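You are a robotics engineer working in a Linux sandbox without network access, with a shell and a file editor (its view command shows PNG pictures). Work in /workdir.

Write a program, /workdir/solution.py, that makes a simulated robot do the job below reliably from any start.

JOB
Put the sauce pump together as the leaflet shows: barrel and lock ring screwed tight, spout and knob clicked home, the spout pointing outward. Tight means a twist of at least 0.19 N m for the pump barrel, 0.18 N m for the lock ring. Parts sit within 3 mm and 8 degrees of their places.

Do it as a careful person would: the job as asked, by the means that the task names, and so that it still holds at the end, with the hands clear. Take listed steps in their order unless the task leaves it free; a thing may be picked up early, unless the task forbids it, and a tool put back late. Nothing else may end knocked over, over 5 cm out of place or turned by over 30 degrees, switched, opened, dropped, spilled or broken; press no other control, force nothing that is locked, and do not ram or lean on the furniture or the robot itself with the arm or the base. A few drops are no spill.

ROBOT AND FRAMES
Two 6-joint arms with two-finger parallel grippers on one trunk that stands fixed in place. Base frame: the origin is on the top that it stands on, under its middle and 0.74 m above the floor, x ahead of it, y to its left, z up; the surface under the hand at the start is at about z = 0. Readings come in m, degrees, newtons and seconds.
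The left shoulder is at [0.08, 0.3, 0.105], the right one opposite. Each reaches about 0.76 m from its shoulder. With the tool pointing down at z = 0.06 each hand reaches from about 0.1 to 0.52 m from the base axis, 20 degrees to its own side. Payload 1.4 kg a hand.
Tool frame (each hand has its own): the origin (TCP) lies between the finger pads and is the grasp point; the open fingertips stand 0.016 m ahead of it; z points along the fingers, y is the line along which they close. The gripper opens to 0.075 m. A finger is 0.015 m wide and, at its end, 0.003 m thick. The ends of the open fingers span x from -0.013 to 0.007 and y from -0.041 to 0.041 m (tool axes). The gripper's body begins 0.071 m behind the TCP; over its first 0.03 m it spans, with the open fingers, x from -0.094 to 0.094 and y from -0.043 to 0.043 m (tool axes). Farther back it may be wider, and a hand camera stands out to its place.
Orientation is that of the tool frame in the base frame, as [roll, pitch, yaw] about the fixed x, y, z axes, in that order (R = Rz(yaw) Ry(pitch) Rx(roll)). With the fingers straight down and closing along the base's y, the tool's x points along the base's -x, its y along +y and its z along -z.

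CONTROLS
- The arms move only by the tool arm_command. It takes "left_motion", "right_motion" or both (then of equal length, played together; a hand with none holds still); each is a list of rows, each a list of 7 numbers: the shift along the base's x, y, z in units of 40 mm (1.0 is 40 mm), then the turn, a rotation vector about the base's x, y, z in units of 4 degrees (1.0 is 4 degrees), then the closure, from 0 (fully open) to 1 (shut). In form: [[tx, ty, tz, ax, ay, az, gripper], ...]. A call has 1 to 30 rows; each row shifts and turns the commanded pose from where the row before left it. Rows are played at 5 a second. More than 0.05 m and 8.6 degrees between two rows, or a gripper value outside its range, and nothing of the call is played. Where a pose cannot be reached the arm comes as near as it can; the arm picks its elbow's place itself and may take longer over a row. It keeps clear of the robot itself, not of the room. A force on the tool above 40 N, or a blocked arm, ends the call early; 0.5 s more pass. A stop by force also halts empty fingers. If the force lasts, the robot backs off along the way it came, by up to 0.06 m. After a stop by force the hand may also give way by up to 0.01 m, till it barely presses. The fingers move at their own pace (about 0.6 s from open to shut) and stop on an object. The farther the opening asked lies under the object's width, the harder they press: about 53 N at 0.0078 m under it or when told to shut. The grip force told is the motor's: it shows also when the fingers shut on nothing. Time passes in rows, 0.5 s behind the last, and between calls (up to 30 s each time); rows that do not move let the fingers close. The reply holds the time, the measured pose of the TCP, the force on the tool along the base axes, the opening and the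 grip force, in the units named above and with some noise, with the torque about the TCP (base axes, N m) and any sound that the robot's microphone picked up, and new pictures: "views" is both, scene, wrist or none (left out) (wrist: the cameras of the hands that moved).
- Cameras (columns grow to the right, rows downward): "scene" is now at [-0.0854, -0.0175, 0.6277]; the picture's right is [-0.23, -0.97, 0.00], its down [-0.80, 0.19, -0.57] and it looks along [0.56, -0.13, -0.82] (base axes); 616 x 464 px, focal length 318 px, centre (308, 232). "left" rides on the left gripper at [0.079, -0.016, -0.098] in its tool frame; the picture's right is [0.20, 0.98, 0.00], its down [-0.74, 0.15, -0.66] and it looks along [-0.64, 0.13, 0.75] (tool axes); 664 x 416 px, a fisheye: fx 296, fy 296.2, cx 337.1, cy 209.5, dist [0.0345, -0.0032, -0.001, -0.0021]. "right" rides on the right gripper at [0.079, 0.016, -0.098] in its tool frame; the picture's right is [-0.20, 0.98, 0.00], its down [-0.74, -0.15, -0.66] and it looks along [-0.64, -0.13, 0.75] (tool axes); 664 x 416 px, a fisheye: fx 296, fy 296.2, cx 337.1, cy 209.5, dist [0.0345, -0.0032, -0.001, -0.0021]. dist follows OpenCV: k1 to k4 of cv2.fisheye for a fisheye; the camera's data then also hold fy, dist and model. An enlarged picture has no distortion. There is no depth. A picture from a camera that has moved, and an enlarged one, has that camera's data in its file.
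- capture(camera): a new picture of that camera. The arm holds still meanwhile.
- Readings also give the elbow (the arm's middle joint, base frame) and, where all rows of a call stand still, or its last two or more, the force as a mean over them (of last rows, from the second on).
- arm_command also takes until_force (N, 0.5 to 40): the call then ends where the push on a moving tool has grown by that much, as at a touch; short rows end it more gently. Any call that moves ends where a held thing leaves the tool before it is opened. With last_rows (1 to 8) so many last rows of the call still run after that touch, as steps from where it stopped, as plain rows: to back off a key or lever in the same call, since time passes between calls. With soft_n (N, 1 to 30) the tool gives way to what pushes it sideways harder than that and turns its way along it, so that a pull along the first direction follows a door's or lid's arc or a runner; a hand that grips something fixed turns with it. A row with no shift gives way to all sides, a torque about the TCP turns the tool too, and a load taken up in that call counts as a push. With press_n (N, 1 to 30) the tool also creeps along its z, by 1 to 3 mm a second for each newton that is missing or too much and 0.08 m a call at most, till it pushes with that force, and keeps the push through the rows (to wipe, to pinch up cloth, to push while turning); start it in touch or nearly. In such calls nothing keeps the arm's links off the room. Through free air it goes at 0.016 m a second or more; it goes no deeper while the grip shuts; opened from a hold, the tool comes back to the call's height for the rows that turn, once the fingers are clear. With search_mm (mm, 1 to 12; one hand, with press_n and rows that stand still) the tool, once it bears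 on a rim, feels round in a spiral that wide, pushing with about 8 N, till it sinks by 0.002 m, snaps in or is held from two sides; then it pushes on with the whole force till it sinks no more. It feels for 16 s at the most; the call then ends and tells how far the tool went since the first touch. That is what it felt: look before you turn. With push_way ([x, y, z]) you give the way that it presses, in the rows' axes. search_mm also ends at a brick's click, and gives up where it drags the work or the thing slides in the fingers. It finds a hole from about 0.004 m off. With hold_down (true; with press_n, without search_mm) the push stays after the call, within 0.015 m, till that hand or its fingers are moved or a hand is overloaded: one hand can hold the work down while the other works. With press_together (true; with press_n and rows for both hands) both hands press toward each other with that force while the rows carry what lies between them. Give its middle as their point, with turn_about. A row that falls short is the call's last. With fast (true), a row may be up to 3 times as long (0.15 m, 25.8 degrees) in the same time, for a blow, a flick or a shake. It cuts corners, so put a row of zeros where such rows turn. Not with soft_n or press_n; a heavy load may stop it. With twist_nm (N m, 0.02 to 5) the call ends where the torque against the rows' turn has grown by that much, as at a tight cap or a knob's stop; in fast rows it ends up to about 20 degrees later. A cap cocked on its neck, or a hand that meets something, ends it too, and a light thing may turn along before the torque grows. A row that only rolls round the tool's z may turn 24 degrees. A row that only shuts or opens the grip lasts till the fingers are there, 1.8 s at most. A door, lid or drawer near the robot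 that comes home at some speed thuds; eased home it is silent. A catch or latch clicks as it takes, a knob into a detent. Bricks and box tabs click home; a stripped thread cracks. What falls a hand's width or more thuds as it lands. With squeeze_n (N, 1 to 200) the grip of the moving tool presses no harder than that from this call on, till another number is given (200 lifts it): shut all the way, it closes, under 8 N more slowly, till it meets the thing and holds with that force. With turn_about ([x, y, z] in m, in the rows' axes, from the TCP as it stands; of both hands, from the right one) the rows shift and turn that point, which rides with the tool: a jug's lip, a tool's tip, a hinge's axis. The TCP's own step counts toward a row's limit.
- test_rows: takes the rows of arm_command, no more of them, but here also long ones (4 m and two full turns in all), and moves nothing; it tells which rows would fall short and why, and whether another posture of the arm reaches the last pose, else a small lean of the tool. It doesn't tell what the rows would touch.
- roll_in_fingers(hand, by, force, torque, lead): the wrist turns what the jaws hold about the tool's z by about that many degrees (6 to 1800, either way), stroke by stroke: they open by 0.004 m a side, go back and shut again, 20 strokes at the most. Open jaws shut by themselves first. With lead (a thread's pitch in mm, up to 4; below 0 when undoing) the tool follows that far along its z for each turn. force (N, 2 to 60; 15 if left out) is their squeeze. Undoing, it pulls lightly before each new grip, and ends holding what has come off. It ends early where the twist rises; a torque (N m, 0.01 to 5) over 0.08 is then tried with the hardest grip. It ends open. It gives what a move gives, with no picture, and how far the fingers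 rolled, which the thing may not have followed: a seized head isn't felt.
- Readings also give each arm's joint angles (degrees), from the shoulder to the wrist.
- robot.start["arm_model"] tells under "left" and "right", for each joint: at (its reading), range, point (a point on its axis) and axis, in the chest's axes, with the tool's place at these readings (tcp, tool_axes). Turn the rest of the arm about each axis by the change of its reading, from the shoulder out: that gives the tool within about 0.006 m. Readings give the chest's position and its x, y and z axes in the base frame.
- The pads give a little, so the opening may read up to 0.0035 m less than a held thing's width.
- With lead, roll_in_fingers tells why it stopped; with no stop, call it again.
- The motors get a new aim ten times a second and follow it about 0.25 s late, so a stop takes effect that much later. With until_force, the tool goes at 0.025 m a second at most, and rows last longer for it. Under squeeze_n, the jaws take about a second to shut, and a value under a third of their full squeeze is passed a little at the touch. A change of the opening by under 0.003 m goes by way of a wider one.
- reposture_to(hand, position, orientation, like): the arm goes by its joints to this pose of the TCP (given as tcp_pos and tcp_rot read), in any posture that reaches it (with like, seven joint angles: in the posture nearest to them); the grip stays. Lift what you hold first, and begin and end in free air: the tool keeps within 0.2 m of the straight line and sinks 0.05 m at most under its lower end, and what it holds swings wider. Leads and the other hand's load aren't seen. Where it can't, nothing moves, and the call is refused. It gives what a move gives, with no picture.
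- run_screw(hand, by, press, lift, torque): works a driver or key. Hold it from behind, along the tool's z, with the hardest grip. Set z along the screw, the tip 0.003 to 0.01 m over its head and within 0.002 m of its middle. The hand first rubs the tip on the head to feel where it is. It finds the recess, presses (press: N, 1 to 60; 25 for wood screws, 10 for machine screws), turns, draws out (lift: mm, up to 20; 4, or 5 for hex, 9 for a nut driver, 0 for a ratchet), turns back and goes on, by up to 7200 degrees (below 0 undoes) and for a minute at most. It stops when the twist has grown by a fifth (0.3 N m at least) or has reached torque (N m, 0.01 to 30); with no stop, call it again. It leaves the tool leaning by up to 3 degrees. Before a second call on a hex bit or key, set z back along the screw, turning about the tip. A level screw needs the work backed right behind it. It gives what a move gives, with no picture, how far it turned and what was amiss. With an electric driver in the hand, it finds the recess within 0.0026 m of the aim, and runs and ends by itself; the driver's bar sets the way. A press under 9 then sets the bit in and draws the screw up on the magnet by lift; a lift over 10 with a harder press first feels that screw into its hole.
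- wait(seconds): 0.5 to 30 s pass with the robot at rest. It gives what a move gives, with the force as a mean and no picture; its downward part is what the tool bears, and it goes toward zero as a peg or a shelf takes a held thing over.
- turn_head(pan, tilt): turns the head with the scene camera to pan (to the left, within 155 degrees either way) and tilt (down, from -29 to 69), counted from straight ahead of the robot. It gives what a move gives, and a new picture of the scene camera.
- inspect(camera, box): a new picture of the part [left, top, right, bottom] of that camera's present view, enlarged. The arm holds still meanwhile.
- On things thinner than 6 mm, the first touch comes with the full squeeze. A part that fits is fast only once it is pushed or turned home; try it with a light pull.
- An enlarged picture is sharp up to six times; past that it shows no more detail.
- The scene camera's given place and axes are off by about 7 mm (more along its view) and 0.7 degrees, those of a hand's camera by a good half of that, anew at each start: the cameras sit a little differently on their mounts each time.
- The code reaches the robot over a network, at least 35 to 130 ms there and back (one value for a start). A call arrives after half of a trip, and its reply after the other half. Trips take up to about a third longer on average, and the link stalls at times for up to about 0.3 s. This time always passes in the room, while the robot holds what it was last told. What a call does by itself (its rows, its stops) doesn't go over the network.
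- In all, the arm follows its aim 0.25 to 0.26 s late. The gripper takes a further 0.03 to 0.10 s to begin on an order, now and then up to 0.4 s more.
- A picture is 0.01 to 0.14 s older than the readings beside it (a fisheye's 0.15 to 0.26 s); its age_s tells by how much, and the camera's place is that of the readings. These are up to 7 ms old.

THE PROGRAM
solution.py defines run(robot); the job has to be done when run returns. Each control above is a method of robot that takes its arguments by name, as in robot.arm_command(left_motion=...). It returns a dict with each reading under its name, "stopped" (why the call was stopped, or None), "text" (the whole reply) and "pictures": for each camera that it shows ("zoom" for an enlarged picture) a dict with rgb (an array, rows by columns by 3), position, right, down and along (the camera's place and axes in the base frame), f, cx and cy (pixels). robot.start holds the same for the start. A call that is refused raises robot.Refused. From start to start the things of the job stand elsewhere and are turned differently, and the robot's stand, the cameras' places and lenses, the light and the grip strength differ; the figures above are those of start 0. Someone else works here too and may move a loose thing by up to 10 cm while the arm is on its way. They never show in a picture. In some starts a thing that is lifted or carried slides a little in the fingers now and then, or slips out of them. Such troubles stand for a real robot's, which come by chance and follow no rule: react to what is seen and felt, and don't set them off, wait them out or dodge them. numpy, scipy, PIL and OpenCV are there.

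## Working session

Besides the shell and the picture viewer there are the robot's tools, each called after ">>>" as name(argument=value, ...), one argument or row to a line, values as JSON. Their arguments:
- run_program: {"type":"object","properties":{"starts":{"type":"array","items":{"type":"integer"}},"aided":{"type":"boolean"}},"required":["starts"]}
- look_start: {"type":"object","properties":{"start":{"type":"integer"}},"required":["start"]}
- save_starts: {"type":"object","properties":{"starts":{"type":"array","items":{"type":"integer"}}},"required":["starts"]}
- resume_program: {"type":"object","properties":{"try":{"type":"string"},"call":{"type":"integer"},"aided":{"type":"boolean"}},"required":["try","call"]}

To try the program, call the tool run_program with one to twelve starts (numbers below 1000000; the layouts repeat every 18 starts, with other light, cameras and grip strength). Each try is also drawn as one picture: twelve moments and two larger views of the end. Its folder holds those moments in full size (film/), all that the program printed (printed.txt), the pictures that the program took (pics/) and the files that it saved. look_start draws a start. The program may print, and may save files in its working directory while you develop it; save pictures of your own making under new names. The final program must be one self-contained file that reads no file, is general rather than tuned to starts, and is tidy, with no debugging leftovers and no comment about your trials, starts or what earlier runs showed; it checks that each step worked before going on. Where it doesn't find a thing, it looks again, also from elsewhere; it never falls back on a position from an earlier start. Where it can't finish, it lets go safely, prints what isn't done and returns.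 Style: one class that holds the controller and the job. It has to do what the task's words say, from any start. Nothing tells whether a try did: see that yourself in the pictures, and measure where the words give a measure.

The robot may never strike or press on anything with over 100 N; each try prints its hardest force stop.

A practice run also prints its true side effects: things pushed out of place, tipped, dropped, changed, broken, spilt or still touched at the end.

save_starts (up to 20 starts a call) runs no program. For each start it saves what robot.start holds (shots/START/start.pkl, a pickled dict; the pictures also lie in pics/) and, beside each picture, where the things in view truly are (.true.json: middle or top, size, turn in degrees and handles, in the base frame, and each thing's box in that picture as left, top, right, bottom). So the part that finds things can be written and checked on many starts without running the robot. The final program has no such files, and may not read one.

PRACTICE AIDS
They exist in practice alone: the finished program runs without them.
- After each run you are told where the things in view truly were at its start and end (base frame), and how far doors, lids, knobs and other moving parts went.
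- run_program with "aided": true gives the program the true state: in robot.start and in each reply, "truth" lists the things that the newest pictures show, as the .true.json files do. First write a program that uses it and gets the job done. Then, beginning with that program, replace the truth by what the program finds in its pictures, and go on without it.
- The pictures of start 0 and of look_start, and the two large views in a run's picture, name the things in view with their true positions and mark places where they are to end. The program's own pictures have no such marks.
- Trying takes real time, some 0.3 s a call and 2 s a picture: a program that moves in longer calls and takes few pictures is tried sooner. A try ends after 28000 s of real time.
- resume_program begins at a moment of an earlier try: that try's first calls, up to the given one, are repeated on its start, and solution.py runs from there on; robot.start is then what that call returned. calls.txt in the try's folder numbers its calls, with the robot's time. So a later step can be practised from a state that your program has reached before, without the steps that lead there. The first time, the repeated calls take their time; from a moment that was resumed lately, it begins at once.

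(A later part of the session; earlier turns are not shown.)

```bash
cd /workdir && sed -n 1,420p pump.py
```

```text
"""Puts the sauce pump together.

The program first calibrates the scene camera and both arms on the tape frame of the bench. It
finds the parts by fitting their known shapes to the edges in enlarged pictures, and it measures
every part again in the hand before it fits it. Lengths are in m, angles in radians unless named.
"""
from collections import namedtuple
from itertools import product

import cv2
import numpy as np
from scipy.ndimage import binary_closing, label, maximum, median_filter
from scipy.optimize import least_squares
from scipy.spatial import cKDTree
from scipy.spatial.transform import Rotation
from scipy.stats import siegelslopes

MM = 0.001
DEG = np.pi / 180
UP = np.array([0.0, 0.0, 1.0])


# ---------------------------------------------------------------- poses

def rot_x(a):
    return np.array([[1, 0, 0], [0, np.cos(a), -np.sin(a)], [0, np.sin(a), np.cos(a)]])


def rot_y(a):
    return np.array([[np.cos(a), 0, np.sin(a)], [0, 1, 0], [-np.sin(a), 0, np.cos(a)]])


def rot_z(a):
    return np.array([[np.cos(a), -np.sin(a), 0], [np.sin(a), np.cos(a), 0], [0, 0, 1]])


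def rotation(vector):
    return Rotation.from_rotvec(vector).as_matrix()


def rotation_vector(R):
    return Rotation.from_matrix(R).as_rotvec()


def pose(R=np.eye(3), p=(0, 0, 0)):
    T = np.eye(4)
    T[:3, :3], T[:3, 3] = R, p
    return T


def inverse(T):
    return pose(T[:3, :3].T, -T[:3, :3].T @ T[:3, 3])


def apply(T, points):
    return np.asarray(points) @ T[:3, :3].T + T[:3, 3]


def nudge(x):
    """The pose of a shift x[:3] and a rotation vector x[3:]."""
    return pose(rotation(x[3:6]), x[:3])


def shifted(T, shift):
    return pose(T[:3, :3], T[:3, 3] + shift)


def standing(x, y, z=0.0, yaw=0.0):
    return pose(rot_z(yaw), (x, y, z))


def heading(T):
    return np.arctan2(T[1, 0], T[0, 0])


def lean(T):
    return np.arccos(np.clip(T[2, 2], -1, 1))


def has_fallen(T):
    return lean(T) > 60 * DEG


def footing(T):
    """The level frame of a part that rests at T; the axis of a fallen part lies along its x."""
    return standing(*T[:3, 3], np.arctan2(T[1, 2], T[0, 2]) if has_fallen(T) else heading(T))


def wrapped(angle):
    return (angle + np.pi) % (2 * np.pi) - np.pi


def norm(v):
    return np.linalg.norm(v, axis=-1)


def unit(v):
    return v / (norm(v)[..., None] + 1e-12)


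def tool_axes(yaw, tilt=0.0):
    """Fingers down, the camera looking toward yaw, the fingers leaning that way by tilt."""
    return rot_z(yaw) @ rot_y(-tilt) @ np.diag([-1.0, 1.0, -1.0])


# ---------------------------------------------------------------- arms

SIDE, OTHER = {"left": 1, "right": -1}, {"left": "right", "right": "left"}
UPPER_ARM, FOREARM, WRIST_LINK = 0.264, np.array([-0.06, 0.0, 0.245]), 0.074
WRIST = np.array([-0.044, 0.0, -0.1663])
JOINT_LOW = np.array([-140, -85, 25, -88, -88, -118]) * DEG
JOINT_HIGH = np.array([140, 115, 165, 88, 88, 118]) * DEG
FULL_OPENING = 0.075


def shoulder(hand):
    return np.array([0.06, 0.3 * SIDE[hand], 0.105])


def link_frames(hand, q):
    """The frames of the six joints and of the tool."""
    steps = ((rot_z(q[0]), shoulder(hand)), (rot_y(q[1]), (0.02, 0, 0)), (rot_y(q[2]), (0, 0, UPPER_ARM)),
             (rot_y(q[3]), FOREARM), (rot_x(q[4]), (0, 0, WRIST_LINK)), (rot_z(q[5]), (0, 0, 0)),
             (np.eye(3), -WRIST))
    frames = [np.eye(4)]
    for R, p in steps:
        frames.append(frames[-1] @ pose(R, p))
    return frames[1:]


def joint_angles(hand, T):
    """The elbow-up joint angles for a tool pose; a pose out of range gives a stretched arm."""
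    wrist = apply(T, WRIST) - shoulder(hand)
    swing = np.arctan2(wrist[1], wrist[0])
    R = rot_z(-swing) @ T[:3, :3]
    bend = -np.arcsin(np.clip(R[1, 2], -1, 1))
    pitch = np.arctan2(R[0, 2], R[2, 2]) % (2 * np.pi)
    roll = heading(rot_x(-bend) @ rot_y(-pitch) @ R)
    out = np.hypot(wrist[0], wrist[1]) - 0.02 - WRIST_LINK * np.sin(pitch)
    up = wrist[2] - WRIST_LINK * np.cos(pitch)
    fore = norm(FOREARM)
    fold = np.arccos(np.clip((out ** 2 + up ** 2 - UPPER_ARM ** 2 - fore ** 2) / (2 * UPPER_ARM * fore), -1, 1))
    lift = np.arctan2(out, up) - np.arctan2(fore * np.sin(fold), UPPER_ARM + fore * np.cos(fold))
    elbow = fold + np.arctan2(-FOREARM[0], FOREARM[2])
    return np.array([swing, lift, elbow, pitch - lift - elbow, bend, roll])


def gravity_load(hand, q):
    """Roughly the torque of the arm's own weight on each joint."""
    frames = link_frames(hand, q)
    at = [F[:3, 3] for F in frames]
    masses = ((1, (at[1] + at[2]) / 2, 1.2), (2, (at[2] + at[3]) / 2, 1.0), (3, at[4], 0.45),
              (5, apply(frames[5], (0.01, 0, 0.07)), 1.0))
    load = np.zeros(6)
    for joint, axis in enumerate((2, 1, 1, 1, 0, 2)):
        arm = sum(mass * (centre - at[joint]) for link, centre, mass in masses if link >= joint)
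        load[joint] = 9.8 * (arm[0] * frames[joint][1, axis] - arm[1] * frames[joint][0, axis])
    return load


def nominal_mount(hand):
    """The hand camera's pose in the tool frame, as drawn."""
    s = SIDE[hand]
    axes = np.array([[0.203 * s, 0.979, 0.0], [-0.737, 0.153 * s, -0.658], [-0.644, 0.133 * s, 0.753]]).T
    return pose(Rotation.from_matrix(axes).as_matrix(), (0.0787, -0.0163 * s, -0.0976))


# ---------------------------------------------------------------- pictures

def project(picture, points, camera=None):
    """Pixel places of points; the pixel in row 0, column 0 spans from 0 to 1."""
    camera = picture["pose"] if camera is None else camera
    c = (np.asarray(points) - camera[:3, 3]) @ camera[:3, :3]
    if "dist" in picture:
        off = np.hypot(c[..., 0], c[..., 1]) + 1e-12
        angle = np.arctan2(off, c[..., 2])
        scale = angle * np.polyval([*picture["dist"][::-1], 1], angle ** 2) / off
    else:
        scale = 1 / np.maximum(c[..., 2], 1e-6)
    focal = (picture["f"], picture.get("fy", picture["f"]))
    return c[..., :2] * scale[..., None] * focal + (picture["cx"], picture["cy"])


def sight_lines(picture, pixels):
    """Unit rays through pixels, in the camera's frame."""
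    xy = (np.asarray(pixels, float) - (picture["cx"], picture["cy"])) / (picture["f"], picture.get("fy", picture["f"]))
    if "dist" not in picture:
        return unit(np.concatenate([xy, np.ones_like(xy[..., :1])], -1))
    off = angle = norm(xy)[..., None] + 1e-12
    for _ in range(8):
        angle = off / np.polyval([*picture["dist"][::-1], 1], angle ** 2)
    return np.concatenate([xy / off * np.sin(angle), np.cos(angle)], -1)


def on_plane(picture, pixels, z=0.0):
    camera = picture["pose"]
    rays = sight_lines(picture, pixels) @ camera[:3, :3].T
    return camera[:3, 3] + rays * ((z - camera[2, 3]) / rays[..., 2:])


def sample(image, pixels):
    """A float image's values at pixel places of any shape; NaN outside it."""
    flat = np.clip(pixels.reshape(-1, 2) - 0.5, -10, 5000).astype(np.float32)
    block = np.vstack([flat, np.zeros((1000 - len(flat) % 1000, 2), np.float32)]).reshape(-1, 1000, 2)
    values = cv2.remap(image, block, None, cv2.INTER_LINEAR, borderValue=(np.nan,) * 4)
    return values.reshape(-1, *image.shape[2:])[:len(flat)].reshape(pixels.shape[:-1] + image.shape[2:])


def blurred(image, sigma):
    return cv2.GaussianBlur(image, (0, 0), sigma)


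def yellowness(rgb):
    return (np.minimum(rgb[..., 0], 1.25 * rgb[..., 1]) - rgb[..., 2]) / (rgb.mean(-1) + 15)


def off_line(camera, points, tangents, rays):
    """The angle by which each ray of the camera misses its line."""
    across = unit(np.cross(points - camera[:3, 3], tangents))
    return (across * (rays @ camera[:3, :3].T)).sum(-1)


def robust_fit(residuals, start, scale=0.4):
    return least_squares(residuals, start, loss="soft_l1", f_scale=scale, x_scale=1e-3, max_nfev=25, ftol=1e-5)


# ---------------------------------------------------------------- landmarks and calibration

TAPE_SIZE, TAPE_WIDTH = np.array([0.268, 0.568]), 0.012
PLATE_HOLES = np.array([[x, s * y, 0.0] for s in (1, -1) for y in (0.21, 0.25) for x in (0.04, 0.08)])


def tape_line(frame):
    """Points and tangents on the middle of the tape frame (x, y, yaw, depth, width)."""
    points, tangents = [], []
    for along, count in ((0, 20), (1, 40)):
        for side in (-1, 1):
            p = np.zeros((count, 3))
            p[:, along] = np.linspace(-1, 1, count) * (frame[3 + along] / 2 - 0.015)
            p[:, 1 - along] = side * frame[4 - along] / 2
            points.append(p)
            tangents.append(np.tile(np.eye(3)[along], (count, 1)))
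    place = standing(frame[0], frame[1], 0, frame[2])
    return apply(place, np.vstack(points)), np.vstack(tangents) @ place[:3, :3].T


def yellow_map(picture, sigma):
    return blurred(np.clip(yellowness(picture["rgb"]) - 0.15, 0, 0.5), sigma)


def guess_tape(picture):
    """The tape frame, to a centimetre, from a whole scene picture."""
    yellow = yellow_map(picture, 1.5)
    shifts = np.array(list(product(np.arange(0.2, 0.5, 0.008), np.arange(-0.3, 0.3, 0.008), [0.0])))
    best = []
    for yaw in np.arange(-12, 13, 2) * DEG:
        points = tape_line([0, 0, yaw, *TAPE_SIZE])[0][::2]
        score = np.nansum(sample(yellow, project(picture, shifts[:, None] + points)), 1)
        best.append((score.max(), *shifts[score.argmax(), :2], yaw))
    return np.array([*max(best)[1:], *TAPE_SIZE])


def see_tape(picture, camera, frame, reach):
    """Indices into tape_line where the tape is plainly seen, and the rays to its middle there."""
    points, tangents = tape_line(frame)
    across, step = np.cross(tangents, UP), 0.4 * MM
    offsets = np.arange(-TAPE_WIDTH / 2 - reach, TAPE_WIDTH / 2 + reach, step)
    strips = sample(picture["rgb"], project(picture, points[:, None] + offsets[:, None] * across[:, None], camera))
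    found, middles = [], []
    for i in np.nonzero(np.isfinite(strips).all((1, 2)))[0]:
        yellow, grey = yellowness(strips[i]), strips[i].mean(-1)
        low, high = np.percentile(yellow, (15, 85))
        level = (low + high) / 2
        flanks = np.nonzero(np.diff(yellow > level))[0]
        if high - low < 0.4 or grey.min() < 0.55 * np.median(grey) or len(flanks) != 2 or yellow[0] > level:
            continue
        edges = offsets[flanks] + step * (level - yellow[flanks]) / (yellow[flanks + 1] - yellow[flanks])
        if abs(edges[1] - edges[0] - TAPE_WIDTH) < 3 * MM:
            found.append(i)
            middles.append(points[i] + edges.mean() * across[i])
    return np.array(found, int), unit(apply(inverse(camera), np.reshape(middles, (-1, 3))))


def see_plate_holes(tiles):
    """Rays to the holes in the arms' base plates, as (index into PLATE_HOLES, ray)."""
    found = []
    for tile in tiles:
        grey = tile["rgb"].mean(-1)
        bright = (grey > 1.45 * cv2.medianBlur(grey.astype(np.uint8), 31)).astype(np.uint8)
        _, _, stats, centres = cv2.connectedComponentsWithStats(bright)
        for (_, _, width, height, area), centre in zip(stats[1:], centres[1:] + 0.5):
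            spot = on_plane(tile, centre)
            size = 0.0056 * tile["f"] / ((spot - tile["pose"][:3, 3]) @ tile["pose"][:3, 2])
            round_hole = 0.7 < min(width, height) / size and max(width, height) / size < 1.5 and area > 0.5 * size ** 2
            if round_hole and norm(PLATE_HOLES - spot).min() < 0.04:
                found.append((spot, sight_lines(tile, centre)))
    matches = []
    for first in (0, 4) if found else ():
        misses = np.array([spot for spot, _ in found])[:, None] - PLATE_HOLES[first:first + 4]
        shift = max(misses.reshape(-1, 3), key=lambda s: (norm(misses - s) < 0.005).any(0).sum() - 60 * norm(s))
        fits = norm(misses - shift) < 0.005
        if fits.any(0).sum() >= 3:
            matches += [(first + hole, found[k][1]) for k, hole in zip(*np.nonzero(fits))]
    return matches


def calibrate_scene(whole, tiles):
    """The true pose of the scene camera and the tape frame, or None if the landmarks are missing."""
    holes = see_plate_holes(tiles)
    if len({hole for hole, _ in holes}) < 5:
        return None
    spots, hole_rays = PLATE_HOLES[[hole for hole, _ in holes]], np.array([ray for _, ray in holes])
    camera, frame = whole["pose"], guess_tape(whole)
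    x, seen, rays = np.r_[np.zeros(6), frame], [], []

    def residuals(x, with_holes):
        trial = camera @ nudge(x)
        points, tangents = tape_line(x[6:])
        hole_misses = np.cross(unit(apply(inverse(trial), spots)), hole_rays).ravel()
        return np.r_[1200 * off_line(trial, points[seen], tangents[seen], rays), 2400 * with_holes * hole_misses,
                     x[:3] / 0.02, x[3:6] / 0.04, (x[9:] - TAPE_SIZE) / 0.002]

    for reach, with_holes in ((0.016, 0), (0.012, 1), (0.008, 1)):
        views = [see_tape(tile, camera @ nudge(x), x[6:], reach) for tile in tiles]
        seen, rays = (np.concatenate(column) for column in zip(*views))
        if len(seen) < 30:
            return None
        x = robust_fit(lambda x: residuals(x, with_holes), x).x
    return camera @ nudge(x), x[6:]


# An arm's errors: its base (6), joint zeros (6), sag under load (6) and the camera's mount (6).
ERROR_SPREAD = np.repeat([0.012, 0.02, 0.04, 0.006, 0.004, 0.01], [3, 3, 6, 6, 3, 3])
Sighting = namedtuple("Sighting", "joints load points tangents rays")


def camera_pose(hand, errors, joints, load):
    """Where the hand camera truly is at these joint readings."""
    tool = link_frames(hand, joints + errors[6:12] + errors[12:18] * load)[-1]
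    return nudge(errors[:6]) @ tool @ nominal_mount(hand) @ nudge(errors[18:])


def aim_at_tape(picture, camera, frame, doubt):
    """The camera pose, turned by about doubt at most, from which the tape is seen as in the picture."""
    points, tangents = tape_line(frame)
    pivot = np.array([0.0, 0.0, 0.12])
    turns = np.array(list(product(np.linspace(-2, 2, 13) * doubt, repeat=3)))
    seen = np.einsum("kji,nj->kni", rotation(turns), apply(inverse(camera), points) - pivot) + pivot
    score = np.nansum(sample(yellow_map(picture, 3), project(picture, seen, np.eye(4))), 1)
    turn = turns[np.argmax(score - 0.5 * (norm(turns) / doubt) ** 2)]
    x = np.r_[pivot - rotation(turn) @ pivot, turn]
    for reach in (0.014, 0.014, 0.008):
        found, rays = see_tape(picture, camera @ nudge(x), frame, reach)
        if len(found) < 12:
            return None
        x = robust_fit(lambda x: np.r_[300 * off_line(camera @ nudge(x), points[found], tangents[found], rays),
                                       x[:3] / 0.02, x[3:] / 0.2], x).x
    return camera @ nudge(x)


def sight_tape(hand, picture, errors, frame, search=0.0):
    """What a hand picture shows of the tape, which is looked for up to the angle search from its expected place."""
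    load = gravity_load(hand, picture["joints"])
    camera = camera_pose(hand, errors, picture["joints"], load)
    camera = aim_at_tape(picture, camera, frame, search) if search else camera
    if camera is None:
        return None
    found, rays = see_tape(picture, camera, frame, 0.007)
    points, tangents = tape_line(frame)
    return Sighting(picture["joints"], load, points[found], tangents[found], rays)


def fit_arm(hand, sightings, errors):
    """The arm's errors that explain the sightings, and how many pixels are left unexplained."""
    def residuals(x):
        misses = [300 * off_line(camera_pose(hand, x, s.joints, s.load), s.points, s.tangents, s.rays) for s in sightings]
        return np.concatenate(misses + [0.6 * x / ERROR_SPREAD])

    fit = robust_fit(residuals, errors, 0.5)
    return fit.x, np.median(np.abs(fit.fun))


def calibrate_arm(hand, pictures, frame):
    """The arm's errors from hand pictures of the tape frame, or None if these do not agree."""
    errors, sightings = np.zeros(24), []
    for picture in pictures:
        sighting = sight_tape(hand, picture, errors, frame, (4 if len(sightings) < 4 else 1.5) * DEG)
        if sighting is not None:
            sightings.append(sighting)
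            errors = fit_arm(hand, sightings, errors)[0] if len(sightings) in (4, 8) else errors
    if len(sightings) < 6:
        return None
    errors = fit_arm(hand, sightings, errors)[0]
    sightings = [sight_tape(hand, picture, errors, frame) for picture in pictures]
    errors, left = fit_arm(hand, sightings, errors)
    return errors if left < 0.5 and sum(len(s.rays) > 15 for s in sightings) >= 6 else None


# The outline of a fingertip as the hand camera sees it, in mm from the middle of its inner face.
FINGER_OUTLINE = np.array([(-32.2, 0.9, -17.2), (-16.3, 0.3, 2.8), (-4.2, -0.1, 14), (6, -0.1, 14), (6, 2.8, 14),
                           (6, 7.6, -12.7), (6, 13.7, -27.2)]) * MM


def calibrate_mount(hand, errors, pictures):
    """The hand camera's pose in the frame of the fingers, from pictures taken with the jaws open."""
    steady = np.percentile([picture["rgb"] for picture in pictures], 85, axis=0).astype(np.float32)
    picture = dict(pictures[0], rgb=steady, pose=nominal_mount(hand) @ nudge(errors[18:]))
    along = np.linspace(0.15, 0.85, 8)[:, None, None]
    points = (FINGER_OUTLINE[:-1] + along * np.diff(FINGER_OUTLINE, axis=0)).reshape(-1, 3) + (0, FULL_OPENING / 2, 0)
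    tangents = np.tile(unit(np.diff(FINGER_OUTLINE, axis=0)), (len(along), 1))
    points, tangents = (np.vstack([v, v * (1, -1, 1)]) for v in (points, tangents))
    field = blurred(edge_field(np.minimum(steady, np.median(steady) * 0.7), 1.2), 1)
    shifts = np.array(list(product(np.arange(-4, 5), np.arange(-4, 5), np.arange(-16, 17)))) * MM
    scores = agreement(field, project(picture, points - shifts[:, None]), edge_normals(picture, points, tangents)[1])
    camera, shift = picture["pose"], shifts[scores.mean(1).argmax()]
    for reach in (1.2 * MM, 0.8 * MM):
        rays, weights = nearest_edges(dict(picture, pose=shifted(camera, shift)), points, tangents, reach)
        shift = robust_fit(lambda s: 300 * weights * off_line(shifted(camera, s), points, tangents, rays), shift).x
    return shifted(camera, shift)
```

```bash
cd /workdir && sed -n 420,980p pump.py
```

```text
# ---------------------------------------------------------------- shapes

Block = namedtuple("Block", "radius low high edges bevel x half")
Shape = namedtuple("Shape", "colour blocks bores pipe wire", defaults=((), (), None, None))


def block(radius, low, high, edges="", bevel=0, x=0, half=(0, 0)):
    """An upright cylinder, or a plate with round corners, in mm. Its edges that show in pictures are named
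    by letters: t for top, b for bottom, s for sides. It narrows by bevel at the top, or widens if that is below 0."""
    return Block(radius * MM, low * MM, high * MM, edges, bevel * MM, x * MM, np.array(half) * MM)


def pipe(*knots):
    """A bent rod in the x-z plane through knots (x, z, radius) in mm, as a chain of balls."""
    knots = np.array(knots) * MM
    run = np.r_[0, np.cumsum(norm(np.diff(knots[:, :2], axis=0)))]
    x, z, radius = (np.interp(np.linspace(0, run[-1], int(run[-1] / 0.003) + 1), run, k) for k in knots.T)
    return np.c_[x, 0 * x, z, radius]


def coil(radius, wire, turns, heights):
    """A spring whose wire passes these heights after these turns, in mm, as a chain of balls."""
    along = np.arange(turns[0], turns[-1], 1 / 32)
    return MM * np.c_[radius * np.cos(2 * np.pi * along), radius * np.sin(2 * np.pi * along),
                      np.interp(along, turns, heights), np.full(len(along), wire)]


def block_distance(b, points):
    out_x, out_y = np.abs(points[..., 0] - b.x) - b.half[0], np.abs(points[..., 1]) - b.half[1]
    narrowing = np.sign(b.bevel) * np.clip(points[..., 2] - b.high + abs(b.bevel), 0, abs(b.bevel))
    side = np.hypot(np.maximum(out_x, 0), np.maximum(out_y, 0)) - b.radius + narrowing
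    end = np.maximum(b.low - points[..., 2], points[..., 2] - b.high)
    return np.hypot(np.maximum(side, 0), np.maximum(end, 0)) + np.minimum(np.maximum(side, end), 0)


def distance(shape, points):
    """How far points, given in the shape's frame, lie outside it; below 0 inside."""
    d = np.full(points.shape[:-1], 1.0)
    for b in shape.blocks:
        d = np.minimum(d, block_distance(b, points))
    for b in shape.bores:
        wider = b._replace(low=b.low - MM, high=b.high + MM, bevel=b.bevel - MM * (b.bevel < 0))
        d = np.maximum(d, -block_distance(wider, points))
    if shape.pipe is not None:
        squares = (points ** 2).sum(-1)[..., None] - 2 * points @ shape.pipe[:, :3].T + (shape.pipe[:, :3] ** 2).sum(1)
        d = np.minimum(d, (np.sqrt(np.abs(squares)) - shape.pipe[:, 3]).min(-1))
    return d


def rim(b, z, spacing):
    """Points and tangents round a block at height z."""
    count = 4 * max(5, int(np.pi * b.radius / 2 / spacing)) if not b.half.any() else 4 * max(1, int(b.radius / spacing))
    angles = (np.arange(count) + 0.5) * 2 * np.pi / count
    out = np.c_[np.cos(angles), np.sin(angles)]
    points, normals = [np.sign(out) * b.half + b.radius * out], [out]
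    for axis, side in product((0, 1), (-1, 1)):
        run = np.arange(spacing / 2 - b.half[1 - axis], b.half[1 - axis], spacing)[:, None]
        normals.append(np.tile(side * np.eye(2)[axis], (len(run), 1)))
        points.append(normals[-1] * (b.half + b.radius) + run * np.eye(2)[1 - axis])
    points, normals = np.vstack(points) + (b.x, 0), np.vstack(normals)
    return np.c_[points, np.full(len(points), z)], np.c_[-normals[:, 1], normals[:, 0], np.zeros(len(points))]


def flanks(b, eye, spacing):
    """The upright lines along which a block's side turns away from the eye."""
    heights = np.arange(b.low + spacing / 2, b.high, spacing)
    for corner, side in product(product((-1, 1), repeat=2), (-1, 1)):
        centre = b.half * corner + (b.x, 0)
        to_eye = eye[:2] - centre
        angle = np.arctan2(to_eye[1], to_eye[0]) + side * np.arccos(b.radius / max(norm(to_eye), b.radius))
        out = np.array([np.cos(angle), np.sin(angle)])
        if (out * corner > 0).all():
            yield np.c_[np.tile(centre + b.radius * out, (len(heights), 1)), heights], np.tile(UP, (len(heights), 1))


def pipe_outline(chain, eye):
    centres, radii = chain[:, :3], chain[:, 3:]
    if len(chain) == 1:
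        view = unit(eye - centres[0])
        across = unit(np.cross(view, (0.3, 1, 0)))
        out = rotation(np.linspace(0, 2 * np.pi, 40, endpoint=False)[:, None] * view) @ across
        return [(centres + radii * out, np.cross(view, out))]
    along = unit(np.gradient(centres, axis=0))
    return [(centres + side * radii * unit(np.cross(along, eye - centres)), along) for side in (-1, 1)]


def sight_steps(points, eye, reach=150):
    """Points on the lines from points toward the eye, up to reach in mm."""
    return points[:, None] + unit(eye - points)[:, None] * np.r_[1:30:1.5, 30:reach:3][:, None] * MM


def outline(shape, eye, spacing=0.0025):
    """Points and tangents of the shape's edges that are seen from eye, all in the shape's frame."""
    if shape.wire is not None:
        return tuple(np.vstack(column) for column in zip(*pipe_outline(shape.wire, eye)))
    lines = [] if shape.pipe is None else pipe_outline(shape.pipe, eye)
    for b in (*shape.blocks, *shape.bores):
        rims = {("b", b.radius, b.low), ("t", b.radius, b.high - abs(b.bevel)), ("t", b.radius - b.bevel, b.high)}
        lines += [rim(b._replace(radius=radius), z, spacing) for letter, radius, z in sorted(rims) if letter in b.edges]
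        lines += flanks(b, eye, spacing) if "s" in b.edges else []
    points, tangents = (np.vstack(column) for column in zip(*lines))
    seen = (distance(shape, sight_steps(points, eye)).min(1) > -0.2 * MM) & (np.abs(distance(shape, points)) < 0.5 * MM)
    return points[seen], tangents[seen]


def joint_outline(solids, eye, spacing=0.0025):
    """As outline, for several (shape, pose) that hide each other."""
    lines = []
    for k, (shape, T) in enumerate(solids):
        points, tangents = outline(shape, apply(inverse(T), eye), spacing)
        points, tangents = apply(T, points), tangents @ T[:3, :3].T
        seen = distance_to(solids[:k] + solids[k + 1:], sight_steps(points, eye)).min(1) > 0.1 * MM
        lines.append((points[seen], tangents[seen]))
    return tuple(np.vstack(column) for column in zip(*lines))


def surface(shape, spacing=0.006):
    """Points all over the shape."""
    points = []
    for b in shape.blocks:
        points += [rim(b, z, spacing)[0] for z in np.linspace(b.low, b.high, int((b.high - b.low) / spacing) + 2)]
        for inset in np.arange(spacing, b.radius + b.half[1], spacing):
            inner = b._replace(radius=max(b.radius - inset, 0), half=b.half - max(inset - b.radius, 0))
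            points.append(rim(inner, b.high, 1.5 * spacing)[0])
    if shape.pipe is not None:
        ways = unit(np.array([way for way in product((-1, 0, 1), repeat=3) if any(way)], float))
        points.append((shape.pipe[::2, None, :3] + shape.pipe[::2, None, 3:] * ways).reshape(-1, 3))
    points = np.vstack(points)
    points = points[distance(shape, points) < 0.5 * MM]
    return points[np.unique(np.round(points / (0.6 * spacing)), axis=0, return_index=True)[1]]


def extent(shape):
    """The radius round the origin within which the shape lies."""
    reaches = [np.hypot(abs(b.x) + norm(b.half) + b.radius, b.high) for b in shape.blocks]
    return max(reaches + ([] if shape.pipe is None else list(norm(shape.pipe[:, :3]) + shape.pipe[:, 3])))


def distance_to(solids, points):
    """How far points lie from the nearest of the solids, each a (shape, pose); at least 0.02 if far."""
    d = np.full(points.shape[:-1], 0.02)
    for shape, T in solids:
        near = norm(points - T[:3, 3]) < extent(shape) + 0.02
        if near.any():
            d[near] = np.minimum(d[near], distance(shape, apply(inverse(T), points[near])))
    return d


def floor_distance(solids, points):
    """How far points lie outside the patches that the solids take up at their height or above."""
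    d = np.full(points.shape[:-1], 1.0)
    for shape, T in solids:
        local = apply(inverse(T), points)
        if shape.blocks and not has_fallen(T):
            for b in (b for b in shape.blocks if b.low < 0.01):
                d = np.minimum(d, block_distance(b._replace(low=-1, high=1), local) + (local[..., 2] > b.high - MM))
        else:
            d = np.minimum(d, distance(shape._replace(bores=()), local + 0.008 * T[2, :3]))
    return d


def on_plates(solids, spots):
    """The spots on and next to the flat plates of the solids, raised to their tops."""
    plates = [(b, T) for shape, T in solids for b in shape.blocks if b.half.any()]
    return np.vstack([spots[:0]] + [spots[block_distance(b._replace(low=-1), apply(inverse(T), spots)) < 0.02] + UP * (T[2, 3] + b.high)
                                    for b, T in plates])


def rod_distance(points, a, b, radius):
    along = np.clip((points - a) @ (b - a) / ((b - a) @ (b - a)), 0, 1)
    return norm(points - a - along[..., None] * (b - a)) - radius


def outside(*gaps):
    """The distance from a box-like solid, given the gaps to it along its three axes."""
    return np.sqrt(sum(np.maximum(gap, 0) ** 2 for gap in gaps)) + np.minimum(np.maximum.reduce(gaps), 0)


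FINGER_TIP = 0.0165


def finger_distance(points, opening):
    """How far points in the tool frame lie from the fingers, which are flat blades that widen upward."""
    x, y, z = points[..., 0] / MM, (np.abs(points[..., 1]) - opening / 2) / MM, points[..., 2] / MM
    rear, thick = np.interp(z, (-58, -45, -17, 14), (-92, -62, -33, -4.5)), np.interp(z, (-58, -27, -13, 14), (37, 14, 7.6, 3))
    return MM * outside(np.maximum(x - 6.5, 0.7 * (rear - x)), np.maximum(-y, 0.95 * (y - thick)),
                        np.maximum(z - FINGER_TIP / MM, -70 - z))


def body_distance(hand, points):
    """How far points in the tool frame lie from the gripper's rail, motor and camera."""
    rail = outside(*np.moveaxis(np.abs(points - (-0.043, 0, -0.08)) - (0.051, 0.05, 0.02), -1, 0))
    motor = rod_distance(points, np.array([-0.044, 0, -0.1]), WRIST, 0.036)
    camera = np.array([0.084, -0.016 * SIDE[hand], -0.104])
    return np.minimum.reduce([rail, motor, norm(points - camera) - 0.026,
                              rod_distance(points, camera, np.array([0.0, 0.0, -0.125]), 0.016)])


# Each part stands on z = 0 with its main axis through the origin. The sizes are those of the edges
# that show in pictures.
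COLLAR = Shape("yellow", [block(12, 0.4, 10, "tbs", 0.4)], [block(6.35, 0.3, 10, "tb", -0.8)])
SHAPES = {
    "foot": Shape("steel", [block(19.9, 2.6, 18.2, "tb", 0.85, 26, (35.9, 7.95)), block(15, 17, 29.9, "ts", 0.4),
                            block(13, 17, 43.7, "ts", 0.35, 58)],
                  [block(10.35, 18, 29.9, "t", -1.1), block(9.35, 18, 43.7, "t", -1.5, 58)]),
    "large ball": Shape("steel", pipe=pipe((0, 9.5, 9.5))),
    "small ball": Shape("steel", pipe=pipe((0, 6.5, 6.5))),
    "barrel": Shape("steel", [block(19.8, 0.2, 64, "bs"), block(24.9, 64, 67.9, "t", 0.4), block(18.5, 67, 99.8, "ts", 0.5)],
                    [block(15.3, 0, 99.8, "t", -1.2)]),
    "spring": Shape("wire", [block(14, 0, 35.5, "tbs")], wire=coil(13.15, 0.7, (-0.9, 0, 4.22, 5.1), (0.9, 2.45, 33.7, 35.3))),
    "plunger": Shape("white", [block(14.9, 1.5, 13.1, "tb"), block(14.9, 5.3, 8.8, "tb"), block(6, 12, 98.7, "ts", 1.15)]),
    "gasket": Shape("red", [block(25.85, 0.2, 7.85, "tbs", 0.35)], [block(18.9, 0.6, 7.85, "tb", -0.75)]),
    "lid": Shape("black", [block(12, 0, 2.9, "tb", 0, 25, (58, 28)), block(25.1, 2, 13.2, "t")],
                 [block(18.95, 0, 13.2, "tb"), block(9.7, 0, 2.9, "tb", 0, 58)]),
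    "ring": Shape("white", [block(24.6, 2.2, 16, "bs"), block(23.4, 0, 18.9, "t", 0.4), block(19.35, 15, 18.9, "t")],
                  [block(6.5, 14.8, 18.9, "tb"), block(18.8, 0, 13.8)]),
    "collar": COLLAR,
    "second collar": COLLAR,
    "knob": Shape("red", [block(16.8, 0.8, 5, "b"), block(16.85, 5, 11.6, "ts"), block(14.35, 11, 21.8, "t")]),
    "stand": Shape("green", [block(14, 5, 32.8, "ts"), block(6, 0, 5.8, "tb", 0, -52, (79, 24))],
                   [block(10.6, 5, 32.8, "t"), block(7, 4, 5.8, "t", 0, -112), block(4.9, 4, 5.8, "t", 0, -64)]),
    "spout": Shape("steel", [block(9, 0, 105, "bs")], pipe=pipe((0, 105, 9), (2.5, 114, 9), (13.8, 119.5, 9), (32.6, 119.4, 8.5),
                                                                (45.4, 116.8, 7.2), (52.3, 111.1, 6.7), (54.8, 102, 6.2))),
}
POST = Shape("black", [block(54, 0, 25), block(36, 25, 110), block(26, 110, 560)])
ARM_BASE = Shape("black", [block(5, 0, 6, half=(32, 96)), block(50, 0, 140)])
FIXTURES = [(POST, np.eye(4))] + [(ARM_BASE, standing(*shoulder(hand)[:2])) for hand in SIDE]


# ---------------------------------------------------------------- finding shapes in pictures

LAMP_WAY = np.array([-0.6, 0.0, 0.8])
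EDGE_DOUBT = 0.1 * MM


def edge_field(rgb, sigma):
    """For each pixel, the doubled direction of its edge as a vector whose length tends to 1.
    Soft shadows hardly count."""
    level, xx, xy, yy = (blurred(rgb.mean(-1), sigma) + 30) / 130, 0, 0, 0
    for channel in range(3):
        smooth = blurred(rgb[..., channel], sigma)
        gx, gy = (cv2.Sobel(smooth, -1, k, 1 - k, scale=1 / 8) / level for k in (1, 0))
        xx, xy, yy = xx + gx * gx / 3, xy + gx * gy / 3, yy + gy * gy / 3
    slope = np.sqrt(xx + yy) + 1e-6
    crest = np.maximum(slope - 0.9 * blurred(np.minimum(slope, 5 / sigma), 2.5 * sigma), 0) ** 2
    return np.dstack([xx - yy, 2 * xy]) * (crest / (crest + (0.8 / sigma) ** 2) / slope ** 2)[..., None]


def edge_normals(picture, points, tangents):
    pixels = project(picture, points)
    along = unit(project(picture, points + 1e-4 * tangents) - pixels)
    return pixels, np.stack([-along[..., 1], along[..., 0]], -1)


def agreement(field, pixels, normals):
    """From -1 to 1: how well the picture's edges run across these normals at these pixels."""
    doubled = np.stack([normals[..., 0] ** 2 - normals[..., 1] ** 2, 2 * normals[..., 0] * normals[..., 1]], -1)
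    return np.nan_to_num((sample(field, pixels) * doubled).sum(-1))


def pixels_per_metre(picture, point):
    return picture["f"] / norm(point - picture["pose"][:3, 3])


def window(picture, points, margin):
    """The part of a picture that shows these points and a margin round them."""
    pixels, border = project(picture, points), margin * pixels_per_metre(picture, points.mean(0)) + 20
    size = np.array(picture["rgb"].shape[1::-1])
    left, top = np.clip(pixels.min(0) - border, 0, size - 20).astype(int)
    right, bottom = np.clip(pixels.max(0) + border, 20, size).astype(int)
    return dict(picture, rgb=picture["rgb"][top:bottom, left:right], cx=picture["cx"] - left, cy=picture["cy"] - top)


def nearest_edges(picture, points, tangents, reach):
    """Rays to the edges next to outline points, and weights from 0 to 1 for how plain these are."""
    pixels, normals = edge_normals(picture, points, tangents)
    span = max(2.0, reach * pixels_per_metre(picture, points.mean(0)))
    step = max(0.5, span / 8)
< truncated lines 281-319 >
...:3, :3].T, rays) * depth

        trust = weights ** 2 * min(0.25, 15 / len(points)) / EDGE_DOUBT ** 2
        slopes = np.stack([(misses(x + 0.01 * step) - misses(x)) / 0.01 for step in np.diag(spread)])
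        for _ in range(5):
            left = misses(x)
            weighted = slopes * trust / (1 + (left / (0.3 * reach)) ** 2)
            x = x - spread * np.linalg.solve(weighted @ slopes.T + np.eye(6), weighted @ left + x / spread)
    return x


def outline_score(picture, shape, T, hidden):
    """From -1 to 1: how well the outline of a shape at T lies on edges; 0 if it is out of sight."""
    points, tangents = seen_outline(picture, shape, T, hidden)
    if len(points) < 12:
        return 0.0
    picture = window(picture, points, 5 * MM)
    sigma = max(1.0, 0.2 * MM * pixels_per_metre(picture, points.mean(0)))
    return agreement(blurred(edge_field(picture["rgb"], sigma), sigma / 2), *edge_normals(picture, points, tangents)).mean()


def locate(picture, shape, T, pivot, spread, hidden=None):
    """The pose of a shape that stands near T, give or take spread along and about the axes of pivot, and its score."""
    spread = np.maximum(spread, 1e-6)
    points, tangents = seen_outline(picture, shape, T, hidden)
    if len(points) < 12:
        return T, 0.0
    thin = slice(None, None, len(points) // 120 + 1)
    normals, local = edge_normals(picture, points, tangents)[1][thin], apply(inverse(pivot), points)[thin]
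    sway = np.r_[np.ones(3), np.full(3, norm(local).mean())] * spread
    picture = window(picture, points, 5 * sway.max() + 5 * MM)
    scale, chance = pixels_per_metre(picture, points.mean(0)), np.random.default_rng(0)
    edges, trials = edge_field(picture["rgb"], max(1.0, 0.2 * MM * scale)), np.zeros((1, 6))
    for blur, jitter in ((1.0 * MM, 1.3), (0.7 * MM, 1.5 * MM / sway), (0.4 * MM, 0.7 * MM / sway), (0.25 * MM, 0.3 * MM / sway)):
        jitter = jitter if len(trials) == 1 else np.minimum(jitter, 0.4)
        trials = np.vstack([trials, trials[chance.integers(len(trials), size=2000)] + chance.normal(size=(2000, 6)) * jitter])
        moved = np.einsum("kij,nj->kni", rotation(trials[:, 3:] * spread[3:]), local) + (trials[:, :3] * spread[:3])[:, None]
        pixels = project(picture, moved, inverse(pivot) @ picture["pose"])
        score = agreement(blurred(edges, max(0.7, blur * scale)), pixels, normals).mean(1)
        trials = trials[np.argsort(-score * np.exp(-0.01 * (trials ** 2).sum(1)))[:int(80 * blur / MM)]]
    T = pivot @ nudge(polish(picture, shape, T, pivot, spread, hidden, trials[0] * spread)) @ inverse(pivot) @ T
    return T, outline_score(picture, shape, T, hidden)


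def search_maps(picture, spots):
    """The picture's edges, and where it has each look of the parts, judged against the bench, which most spots show."""
    if "maps" not in picture:
        bench = np.nanmedian(sample(picture["rgb"], project(picture, spots[::7])), 0)
        mm = MM * pixels_per_metre(picture, spots.mean(0))
        edges, grey = blurred(edge_field(picture["rgb"], 1.0), max(0.7, 0.7 * mm)), picture["rgb"] @ (1 / (3 * bench))
        r, g, b = (blurred(picture["rgb"][..., channel], 0.8) / bench[channel] + 0.05 for channel in range(3))
        masks = {"red": r > 1.7 * np.maximum(g, b), "yellow": (g > 1.9 * b) & (r > g) & (r < 1.7 * g),
                 "green": (g > 1.35 * r) & (g > 1.15 * b), "black": grey < 0.5}
        steel = ~np.any(list(masks.values()), 0)
        masks.update(steel=steel, white=steel & (grey > 0.9 * blurred(grey, 25 * mm)) & (grey > 0.85),
                     wire=blurred(np.abs(grey - blurred(grey, 1.5 * mm)), 3 * mm) > 0.035)
        picture["maps"] = edges, masks
    return picture["maps"]


def changes(picture, before, spots):
    """The picture for a search in which the edges of one taken before, if there is one, do not count, and the spots
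    round which edges are left."""
    edges, masks = search_maps(picture, spots)
    if before is not None:
        edges = edges * (norm(edges) > 2 * norm(search_maps(before, spots)[0]))[..., None]
    busy = blurred(norm(edges), 0.008 * pixels_per_metre(picture, spots.mean(0)))
    return dict(picture, maps=(edges, masks), before=before), spots[sample(busy, project(picture, spots + UP * 0.008)) > 0.012]


def colour_probes(shape):
    """Points at which a picture from above shows the shape's colour."""
    b = next(b for b in shape.blocks if not b.half.any())
    return rim(b._replace(radius=b.radius - 2.5 * MM), b.high, 0.01)[0]


def round_core(shape):
    """The part of a shape that looks the same however it is turned."""
    blocks, bores = ([b for b in group if not b.half.any() and b.x == 0] for group in (shape.blocks, shape.bores))
    return shape._replace(blocks=blocks, bores=bores, wire=None)


def candidates(picture, shape, rest, spots, solids, count):
    """The likeliest poses, with their scores, for a shape whose resting pose is shifted to one of the spots."""
    probes, core, eye = apply(rest, colour_probes(shape)), round_core(shape), picture["pose"][:3, 3]
    edges, masks = search_maps(picture, spots)
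    mask = masks[shape.colour].astype(np.float32)
    colour = sum(np.nan_to_num(sample(mask, project(picture, spots + probe))) for probe in probes) / len(probes)
    keep = colour > 0.3
    keep[keep] = floor_distance(solids, spots[keep]) > (0 if has_fallen(rest) else 0.7 * core.blocks[0].radius)
    spots, score = spots[keep], np.minimum(colour[keep] / 0.7, 1)
    cells = np.floor(spots[:, 0] / 0.06) * 100 + np.floor(spots[:, 1] / 0.06)
    for inside in (cells == cell for cell in np.unique(cells)):
        middle = spots[inside].mean(0)
        points, tangents = outline(core, apply(inverse(rest), eye - middle), 0.005)
        points, tangents = apply(rest, points), tangents @ rest[:3, :3].T
        normals = edge_normals(picture, points + middle, tangents)[1]
        score[inside] *= agreement(edges, project(picture, spots[inside, None] + points), normals).mean(1)
    best = []
    while len(best) < count and score.max(initial=0) > 0.1:
        spot = spots[score.argmax()]
        if (distance_to(solids, sight_steps(spot + probes, eye)).min(1) > 0).mean() > 0.4:
            best.append((shifted(rest, spot), score.max()))
        score[norm(spots - spot) < 0.008] = 0
    return best


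def best_turn(picture, shape, T):
    """The pose T, turned about its own z as fits the picture best."""
    picture = window(picture, T[None, :3, 3], extent(shape))
    field = blurred(edge_field(picture["rgb"], 1.0), max(0.7, 1.2 * MM * pixels_per_metre(picture, T[:3, 3])))
    points, tangents = outline(shape, UP, 0.005)
    poses = [T @ standing(0, 0, 0, turn) for turn in np.arange(0, 360, 2) * DEG]
    return max(poses, key=lambda T: agreement(field, *edge_normals(picture, apply(T, points), tangents @ T[:3, :3].T)).mean())


def mosaic(whole, tiles, f=1200.0):
    """Enlarged pictures of one camera joined into one, all as bright as its whole picture."""
    picture = {"pose": whole["pose"], "f": f, "cx": 0.96 * f, "cy": 0.52 * f}
    size = (int(1.92 * f), int(1.06 * f))
    total, weight = np.zeros((*size[::-1], 3), np.float32), np.full((*size[::-1], 1), 1e-6, np.float32)
    for tile in tiles:
        height, width = tile["rgb"].shape[:2]
        grid = np.array(list(product(range(10, width, 20), range(10, height, 20))), float)
        same = (grid - (tile["cx"], tile["cy"])) * whole["f"] / tile["f"] + (whole["cx"], whole["cy"])
        gain = np.nanmedian((sample(whole["rgb"], same) + 1) / (sample(tile["rgb"], grid) + 1), 0).astype(np.float32)
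        k = f / tile["f"]
        onto = np.array([[k, 0, picture["cx"] - 0.5 - k * (tile["cx"] - 0.5)], [0, k, picture["cy"] - 0.5 - k * (tile["cy"] - 0.5)]])
        inner = np.pad(np.ones((height - 2, width - 2), np.uint8), 1)
        fade = cv2.warpAffine(cv2.distanceTransform(inner, cv2.DIST_L1, 3), onto, size)[..., None]
        layer = cv2.warpAffine(tile["rgb"] * gain, onto, size, borderMode=cv2.BORDER_REPLICATE)
        total += np.multiply(layer, fade, out=layer)
        weight += fade
    return dict(picture, rgb=np.divide(total, weight, out=total))


def resting_spread(shape, T, shift, turn):
    """The doubt, along and about the axes of its footing, in the pose of a shape that rests at T. On another part it
    may lean. A spring's turn about its own axis is hard to tell."""
    if has_fallen(T):
        return np.array([1.5 * shift, 1.5 * shift, 0.3 * MM, DEG if shape.wire is None else 25 * DEG, 0.3 * DEG, turn])
    round_shape = all(b.x == 0 for b in shape.blocks) and (shape.pipe is None or len(shape.pipe) == 1)
    rise, tilt = (1.5 * MM, 3 * DEG) if T[2, 3] > 0.5 * MM and shape.pipe is None else (0, 0)
    return np.array([shift, shift, rise, tilt, tilt, 25 * DEG if shape.wire is not None else 0 if round_shape else turn])


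def shaded(eye, points, blockers, radius):
    """Which points on the bench are hidden from the eye by balls of this radius round the blockers."""
    return cKDTree(unit(blockers - eye)).query(unit(points - eye))[0] < radius / norm(blockers - eye).mean()


def find_ball(picture, shape, spots, solids):
    """A ball is known by the glint of the lamps in it, whose size goes with its own."""
    radius, eye, grey = shape.pipe[0, 3], picture["pose"][:3, 3], picture["rgb"].mean(-1)
    window = 2 * int(0.008 * pixels_per_metre(picture, spots.mean(0))) + 1
    around = cv2.medianBlur(np.clip(grey, 1, 255).astype(np.uint8), min(window, 99)).astype(np.float32)
    bench = np.nanmedian(sample(grey, project(picture, spots[::7])))
    hot = ((blurred(grey, 0.7) > 1.45 * around + 10) & (around > 0.45 * bench) & (around < 1.15 * bench)).astype(np.uint8)
    count, blobs, _, centres = cv2.connectedComponentsWithStats(cv2.dilate(hot, np.ones((3, 3))))
    found, areas = [(None, 0.0)], np.bincount(blobs[hot > 0], minlength=count)
    for area, pixel, peak in zip(areas[1:], centres[1:] + 0.5, maximum(grey / around, blobs, range(1, count))):
        mirror = radius * unit(unit(eye - on_plane(picture, pixel)) + LAMP_WAY)
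        glint = on_plane(picture, pixel, radius + mirror[2])
        T = standing(*(glint - mirror)[:2])
        likely = np.exp(-3 * np.log((area + 0.1) / (0.35 * (radius * pixels_per_metre(picture, glint)) ** 2)) ** 2)
        if (peak > 1.9 and likely > 0.3 and norm(spots - T[:3, 3]).min() < 3 * MM and floor_distance(solids, T[None, :3, 3]) > 0.6 * radius
                and distance_to(solids, sight_steps(glint[None], eye)).min() > 1.5 * MM):
            T, score = locate(picture, shape, T, T, resting_spread(shape, T, 0.6 * MM, 0), lambda points: distance_to(solids, points))
            found.append((T, (score + 0.2) * likely))
    return max(found, key=lambda f: f[1])


def find_resting(picture, shape, spots, solids, rests=(np.eye(4),)):
    """The best pose for a shape that rests in one of these poses at one of the spots among solids, and its score."""
    def hidden(points):
        return distance_to(solids, points) - 1.5 * MM * (len(rests) > 1)

    if not shape.blocks:
        return find_ball(picture, shape, spots, solids)
    guesses = [guess for rest in rests for guess in candidates(picture, shape, rest, spots, solids, 5 if len(rests) == 1 else 1)]
    found = [(None, 0.0)]
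    for T, _ in sorted(guesses, key=lambda guess: -guess[1])[:12]:
        spread = resting_spread(shape, T, 1.5 * MM, 3 * DEG)
        if shape.wire is not None or spread[5] and not has_fallen(T):
            T = best_turn(picture, shape, T)
        T, score = locate(picture, shape, T, footing(T), spread, hidden)
        if has_fallen(T) and picture.get("before"):
            score = 1.3 * (score - max(outline_score(picture["before"], shape, T, hidden), 0))
        found.append((T, score))
    return max(found, key=lambda fit: fit[1])


def port_is_covered(picture, T, depth):
    """Whether a ball hides the black port of its seat, which is at T, by depth under the rim of its bore."""
    port = np.vstack([rim(block(radius, 0, 0), 2 * MM, MM)[0] for radius in (0.5, 1.5, 2.5)])
    inner, outer = (np.nanmedian(sample(picture["rgb"], project(picture, apply(T, points))))
                    for points in (port, rim(block(12, 0, 0), depth, 2 * MM)[0]))
    return inner > 0.38 * outer


def coils_show(picture, T, hidden):
    """Whether the coils of a spring at T show against the smooth wall of the barrel."""
    eye = apply(inverse(T), picture["pose"][:3, 3])
    points, tangents = (np.vstack(column) for column in zip(*(rim(block(13, 0, 0), z * MM, 2 * MM) for z in range(18, 35))))
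    behind = points + (points - eye) * (points[:, 2:] - 8 * MM) / (eye[2] - points[:, 2:])
    points, tangents = apply(T, points), tangents @ T[:3, :3].T
    seen = (norm(behind[:, :2]) > SHAPES["barrel"].bores[0].radius) & (hidden(sight_steps(points, apply(T, eye))).min(1) > MM)
    edges = blurred(edge_field(picture["rgb"], 1.5), 1)
    return seen.any() and agreement(edges, *edge_normals(picture, points[seen], tangents[seen])).mean() > 0.3


def leaflet_walls(picture, frame):
    """Points on the leaflets, which stand behind the tape frame and lean back."""
    xs, ys = frame[0] + frame[3] / 2 + np.arange(0.008, 0.2, 0.002), np.arange(-0.9, 0.9, 0.015)
    bench = np.median(sample(picture["rgb"], project(picture, tape_line(frame * (1, 1, 1, 0.7, 0.7))[0])), 0)
    light = np.nan_to_num(sample(picture["rgb"], project(picture, np.array([[(x, y, 0) for x in xs] for y in ys]))) / bench).min(-1)
    rise = light[:, 6:50] - light[:, :44]
    paper = median_filter((rise.max(1) > 0.2) & (np.percentile(light[:, 50:], 70, axis=1) > 1.1), 7)
    edge, points = xs[3 + np.argmax(rise > 0.5 * rise.max(1, keepdims=True), 1)], []
    sheets, count = label(paper | binary_closing(paper, np.ones(8)))
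    for sheet in (sheets == k + 1 for k in range(count)):
        on = sheet & paper
        slope = np.clip(siegelslopes(edge[on], ys[on])[0], -0.06, 0.06) if on.sum() > 3 else 0.0
        front = np.percentile(edge[on] - slope * ys[on], 30)
        points += [(front + slope * y + 0.5 * z, y, z) for y in ys[sheet] for z in np.arange(0, 0.28, 0.015)]
    return np.reshape(points, (-1, 3))


def bench_spots(frame, walls):
    """Places where a part may stand: before the leaflets, and not in the next kit's frame on the right."""
    xs, ys = np.arange(-0.05, frame[0] + 0.25, 0.002), np.arange(-0.6, 0.6, 0.002)
    feet = walls[walls[:, 2] == 0]
    ends = [feet[np.abs(feet[:, 1] - y) < 0.01, 0].min(initial=1.0) - 0.008 for y in ys]
    spots = np.array([(x, y, 0.0) for y, end in zip(ys, ends) for x in xs[xs < end]])
    next_frame = (spots[:, 1] < frame[1] - 0.38) & (spots[:, 0] > frame[0] - 0.125)
    return spots[~next_frame & (floor_distance(FIXTURES, spots) > 0)]


def next_kit(frame):
    """Points over the parts of the next kit, which are all low."""
    return np.array(list(product(frame[0] + np.arange(-0.13, 0.15, 0.02), frame[1] - np.arange(0.39, 0.8, 0.02), (0.02, 0.05))))
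```

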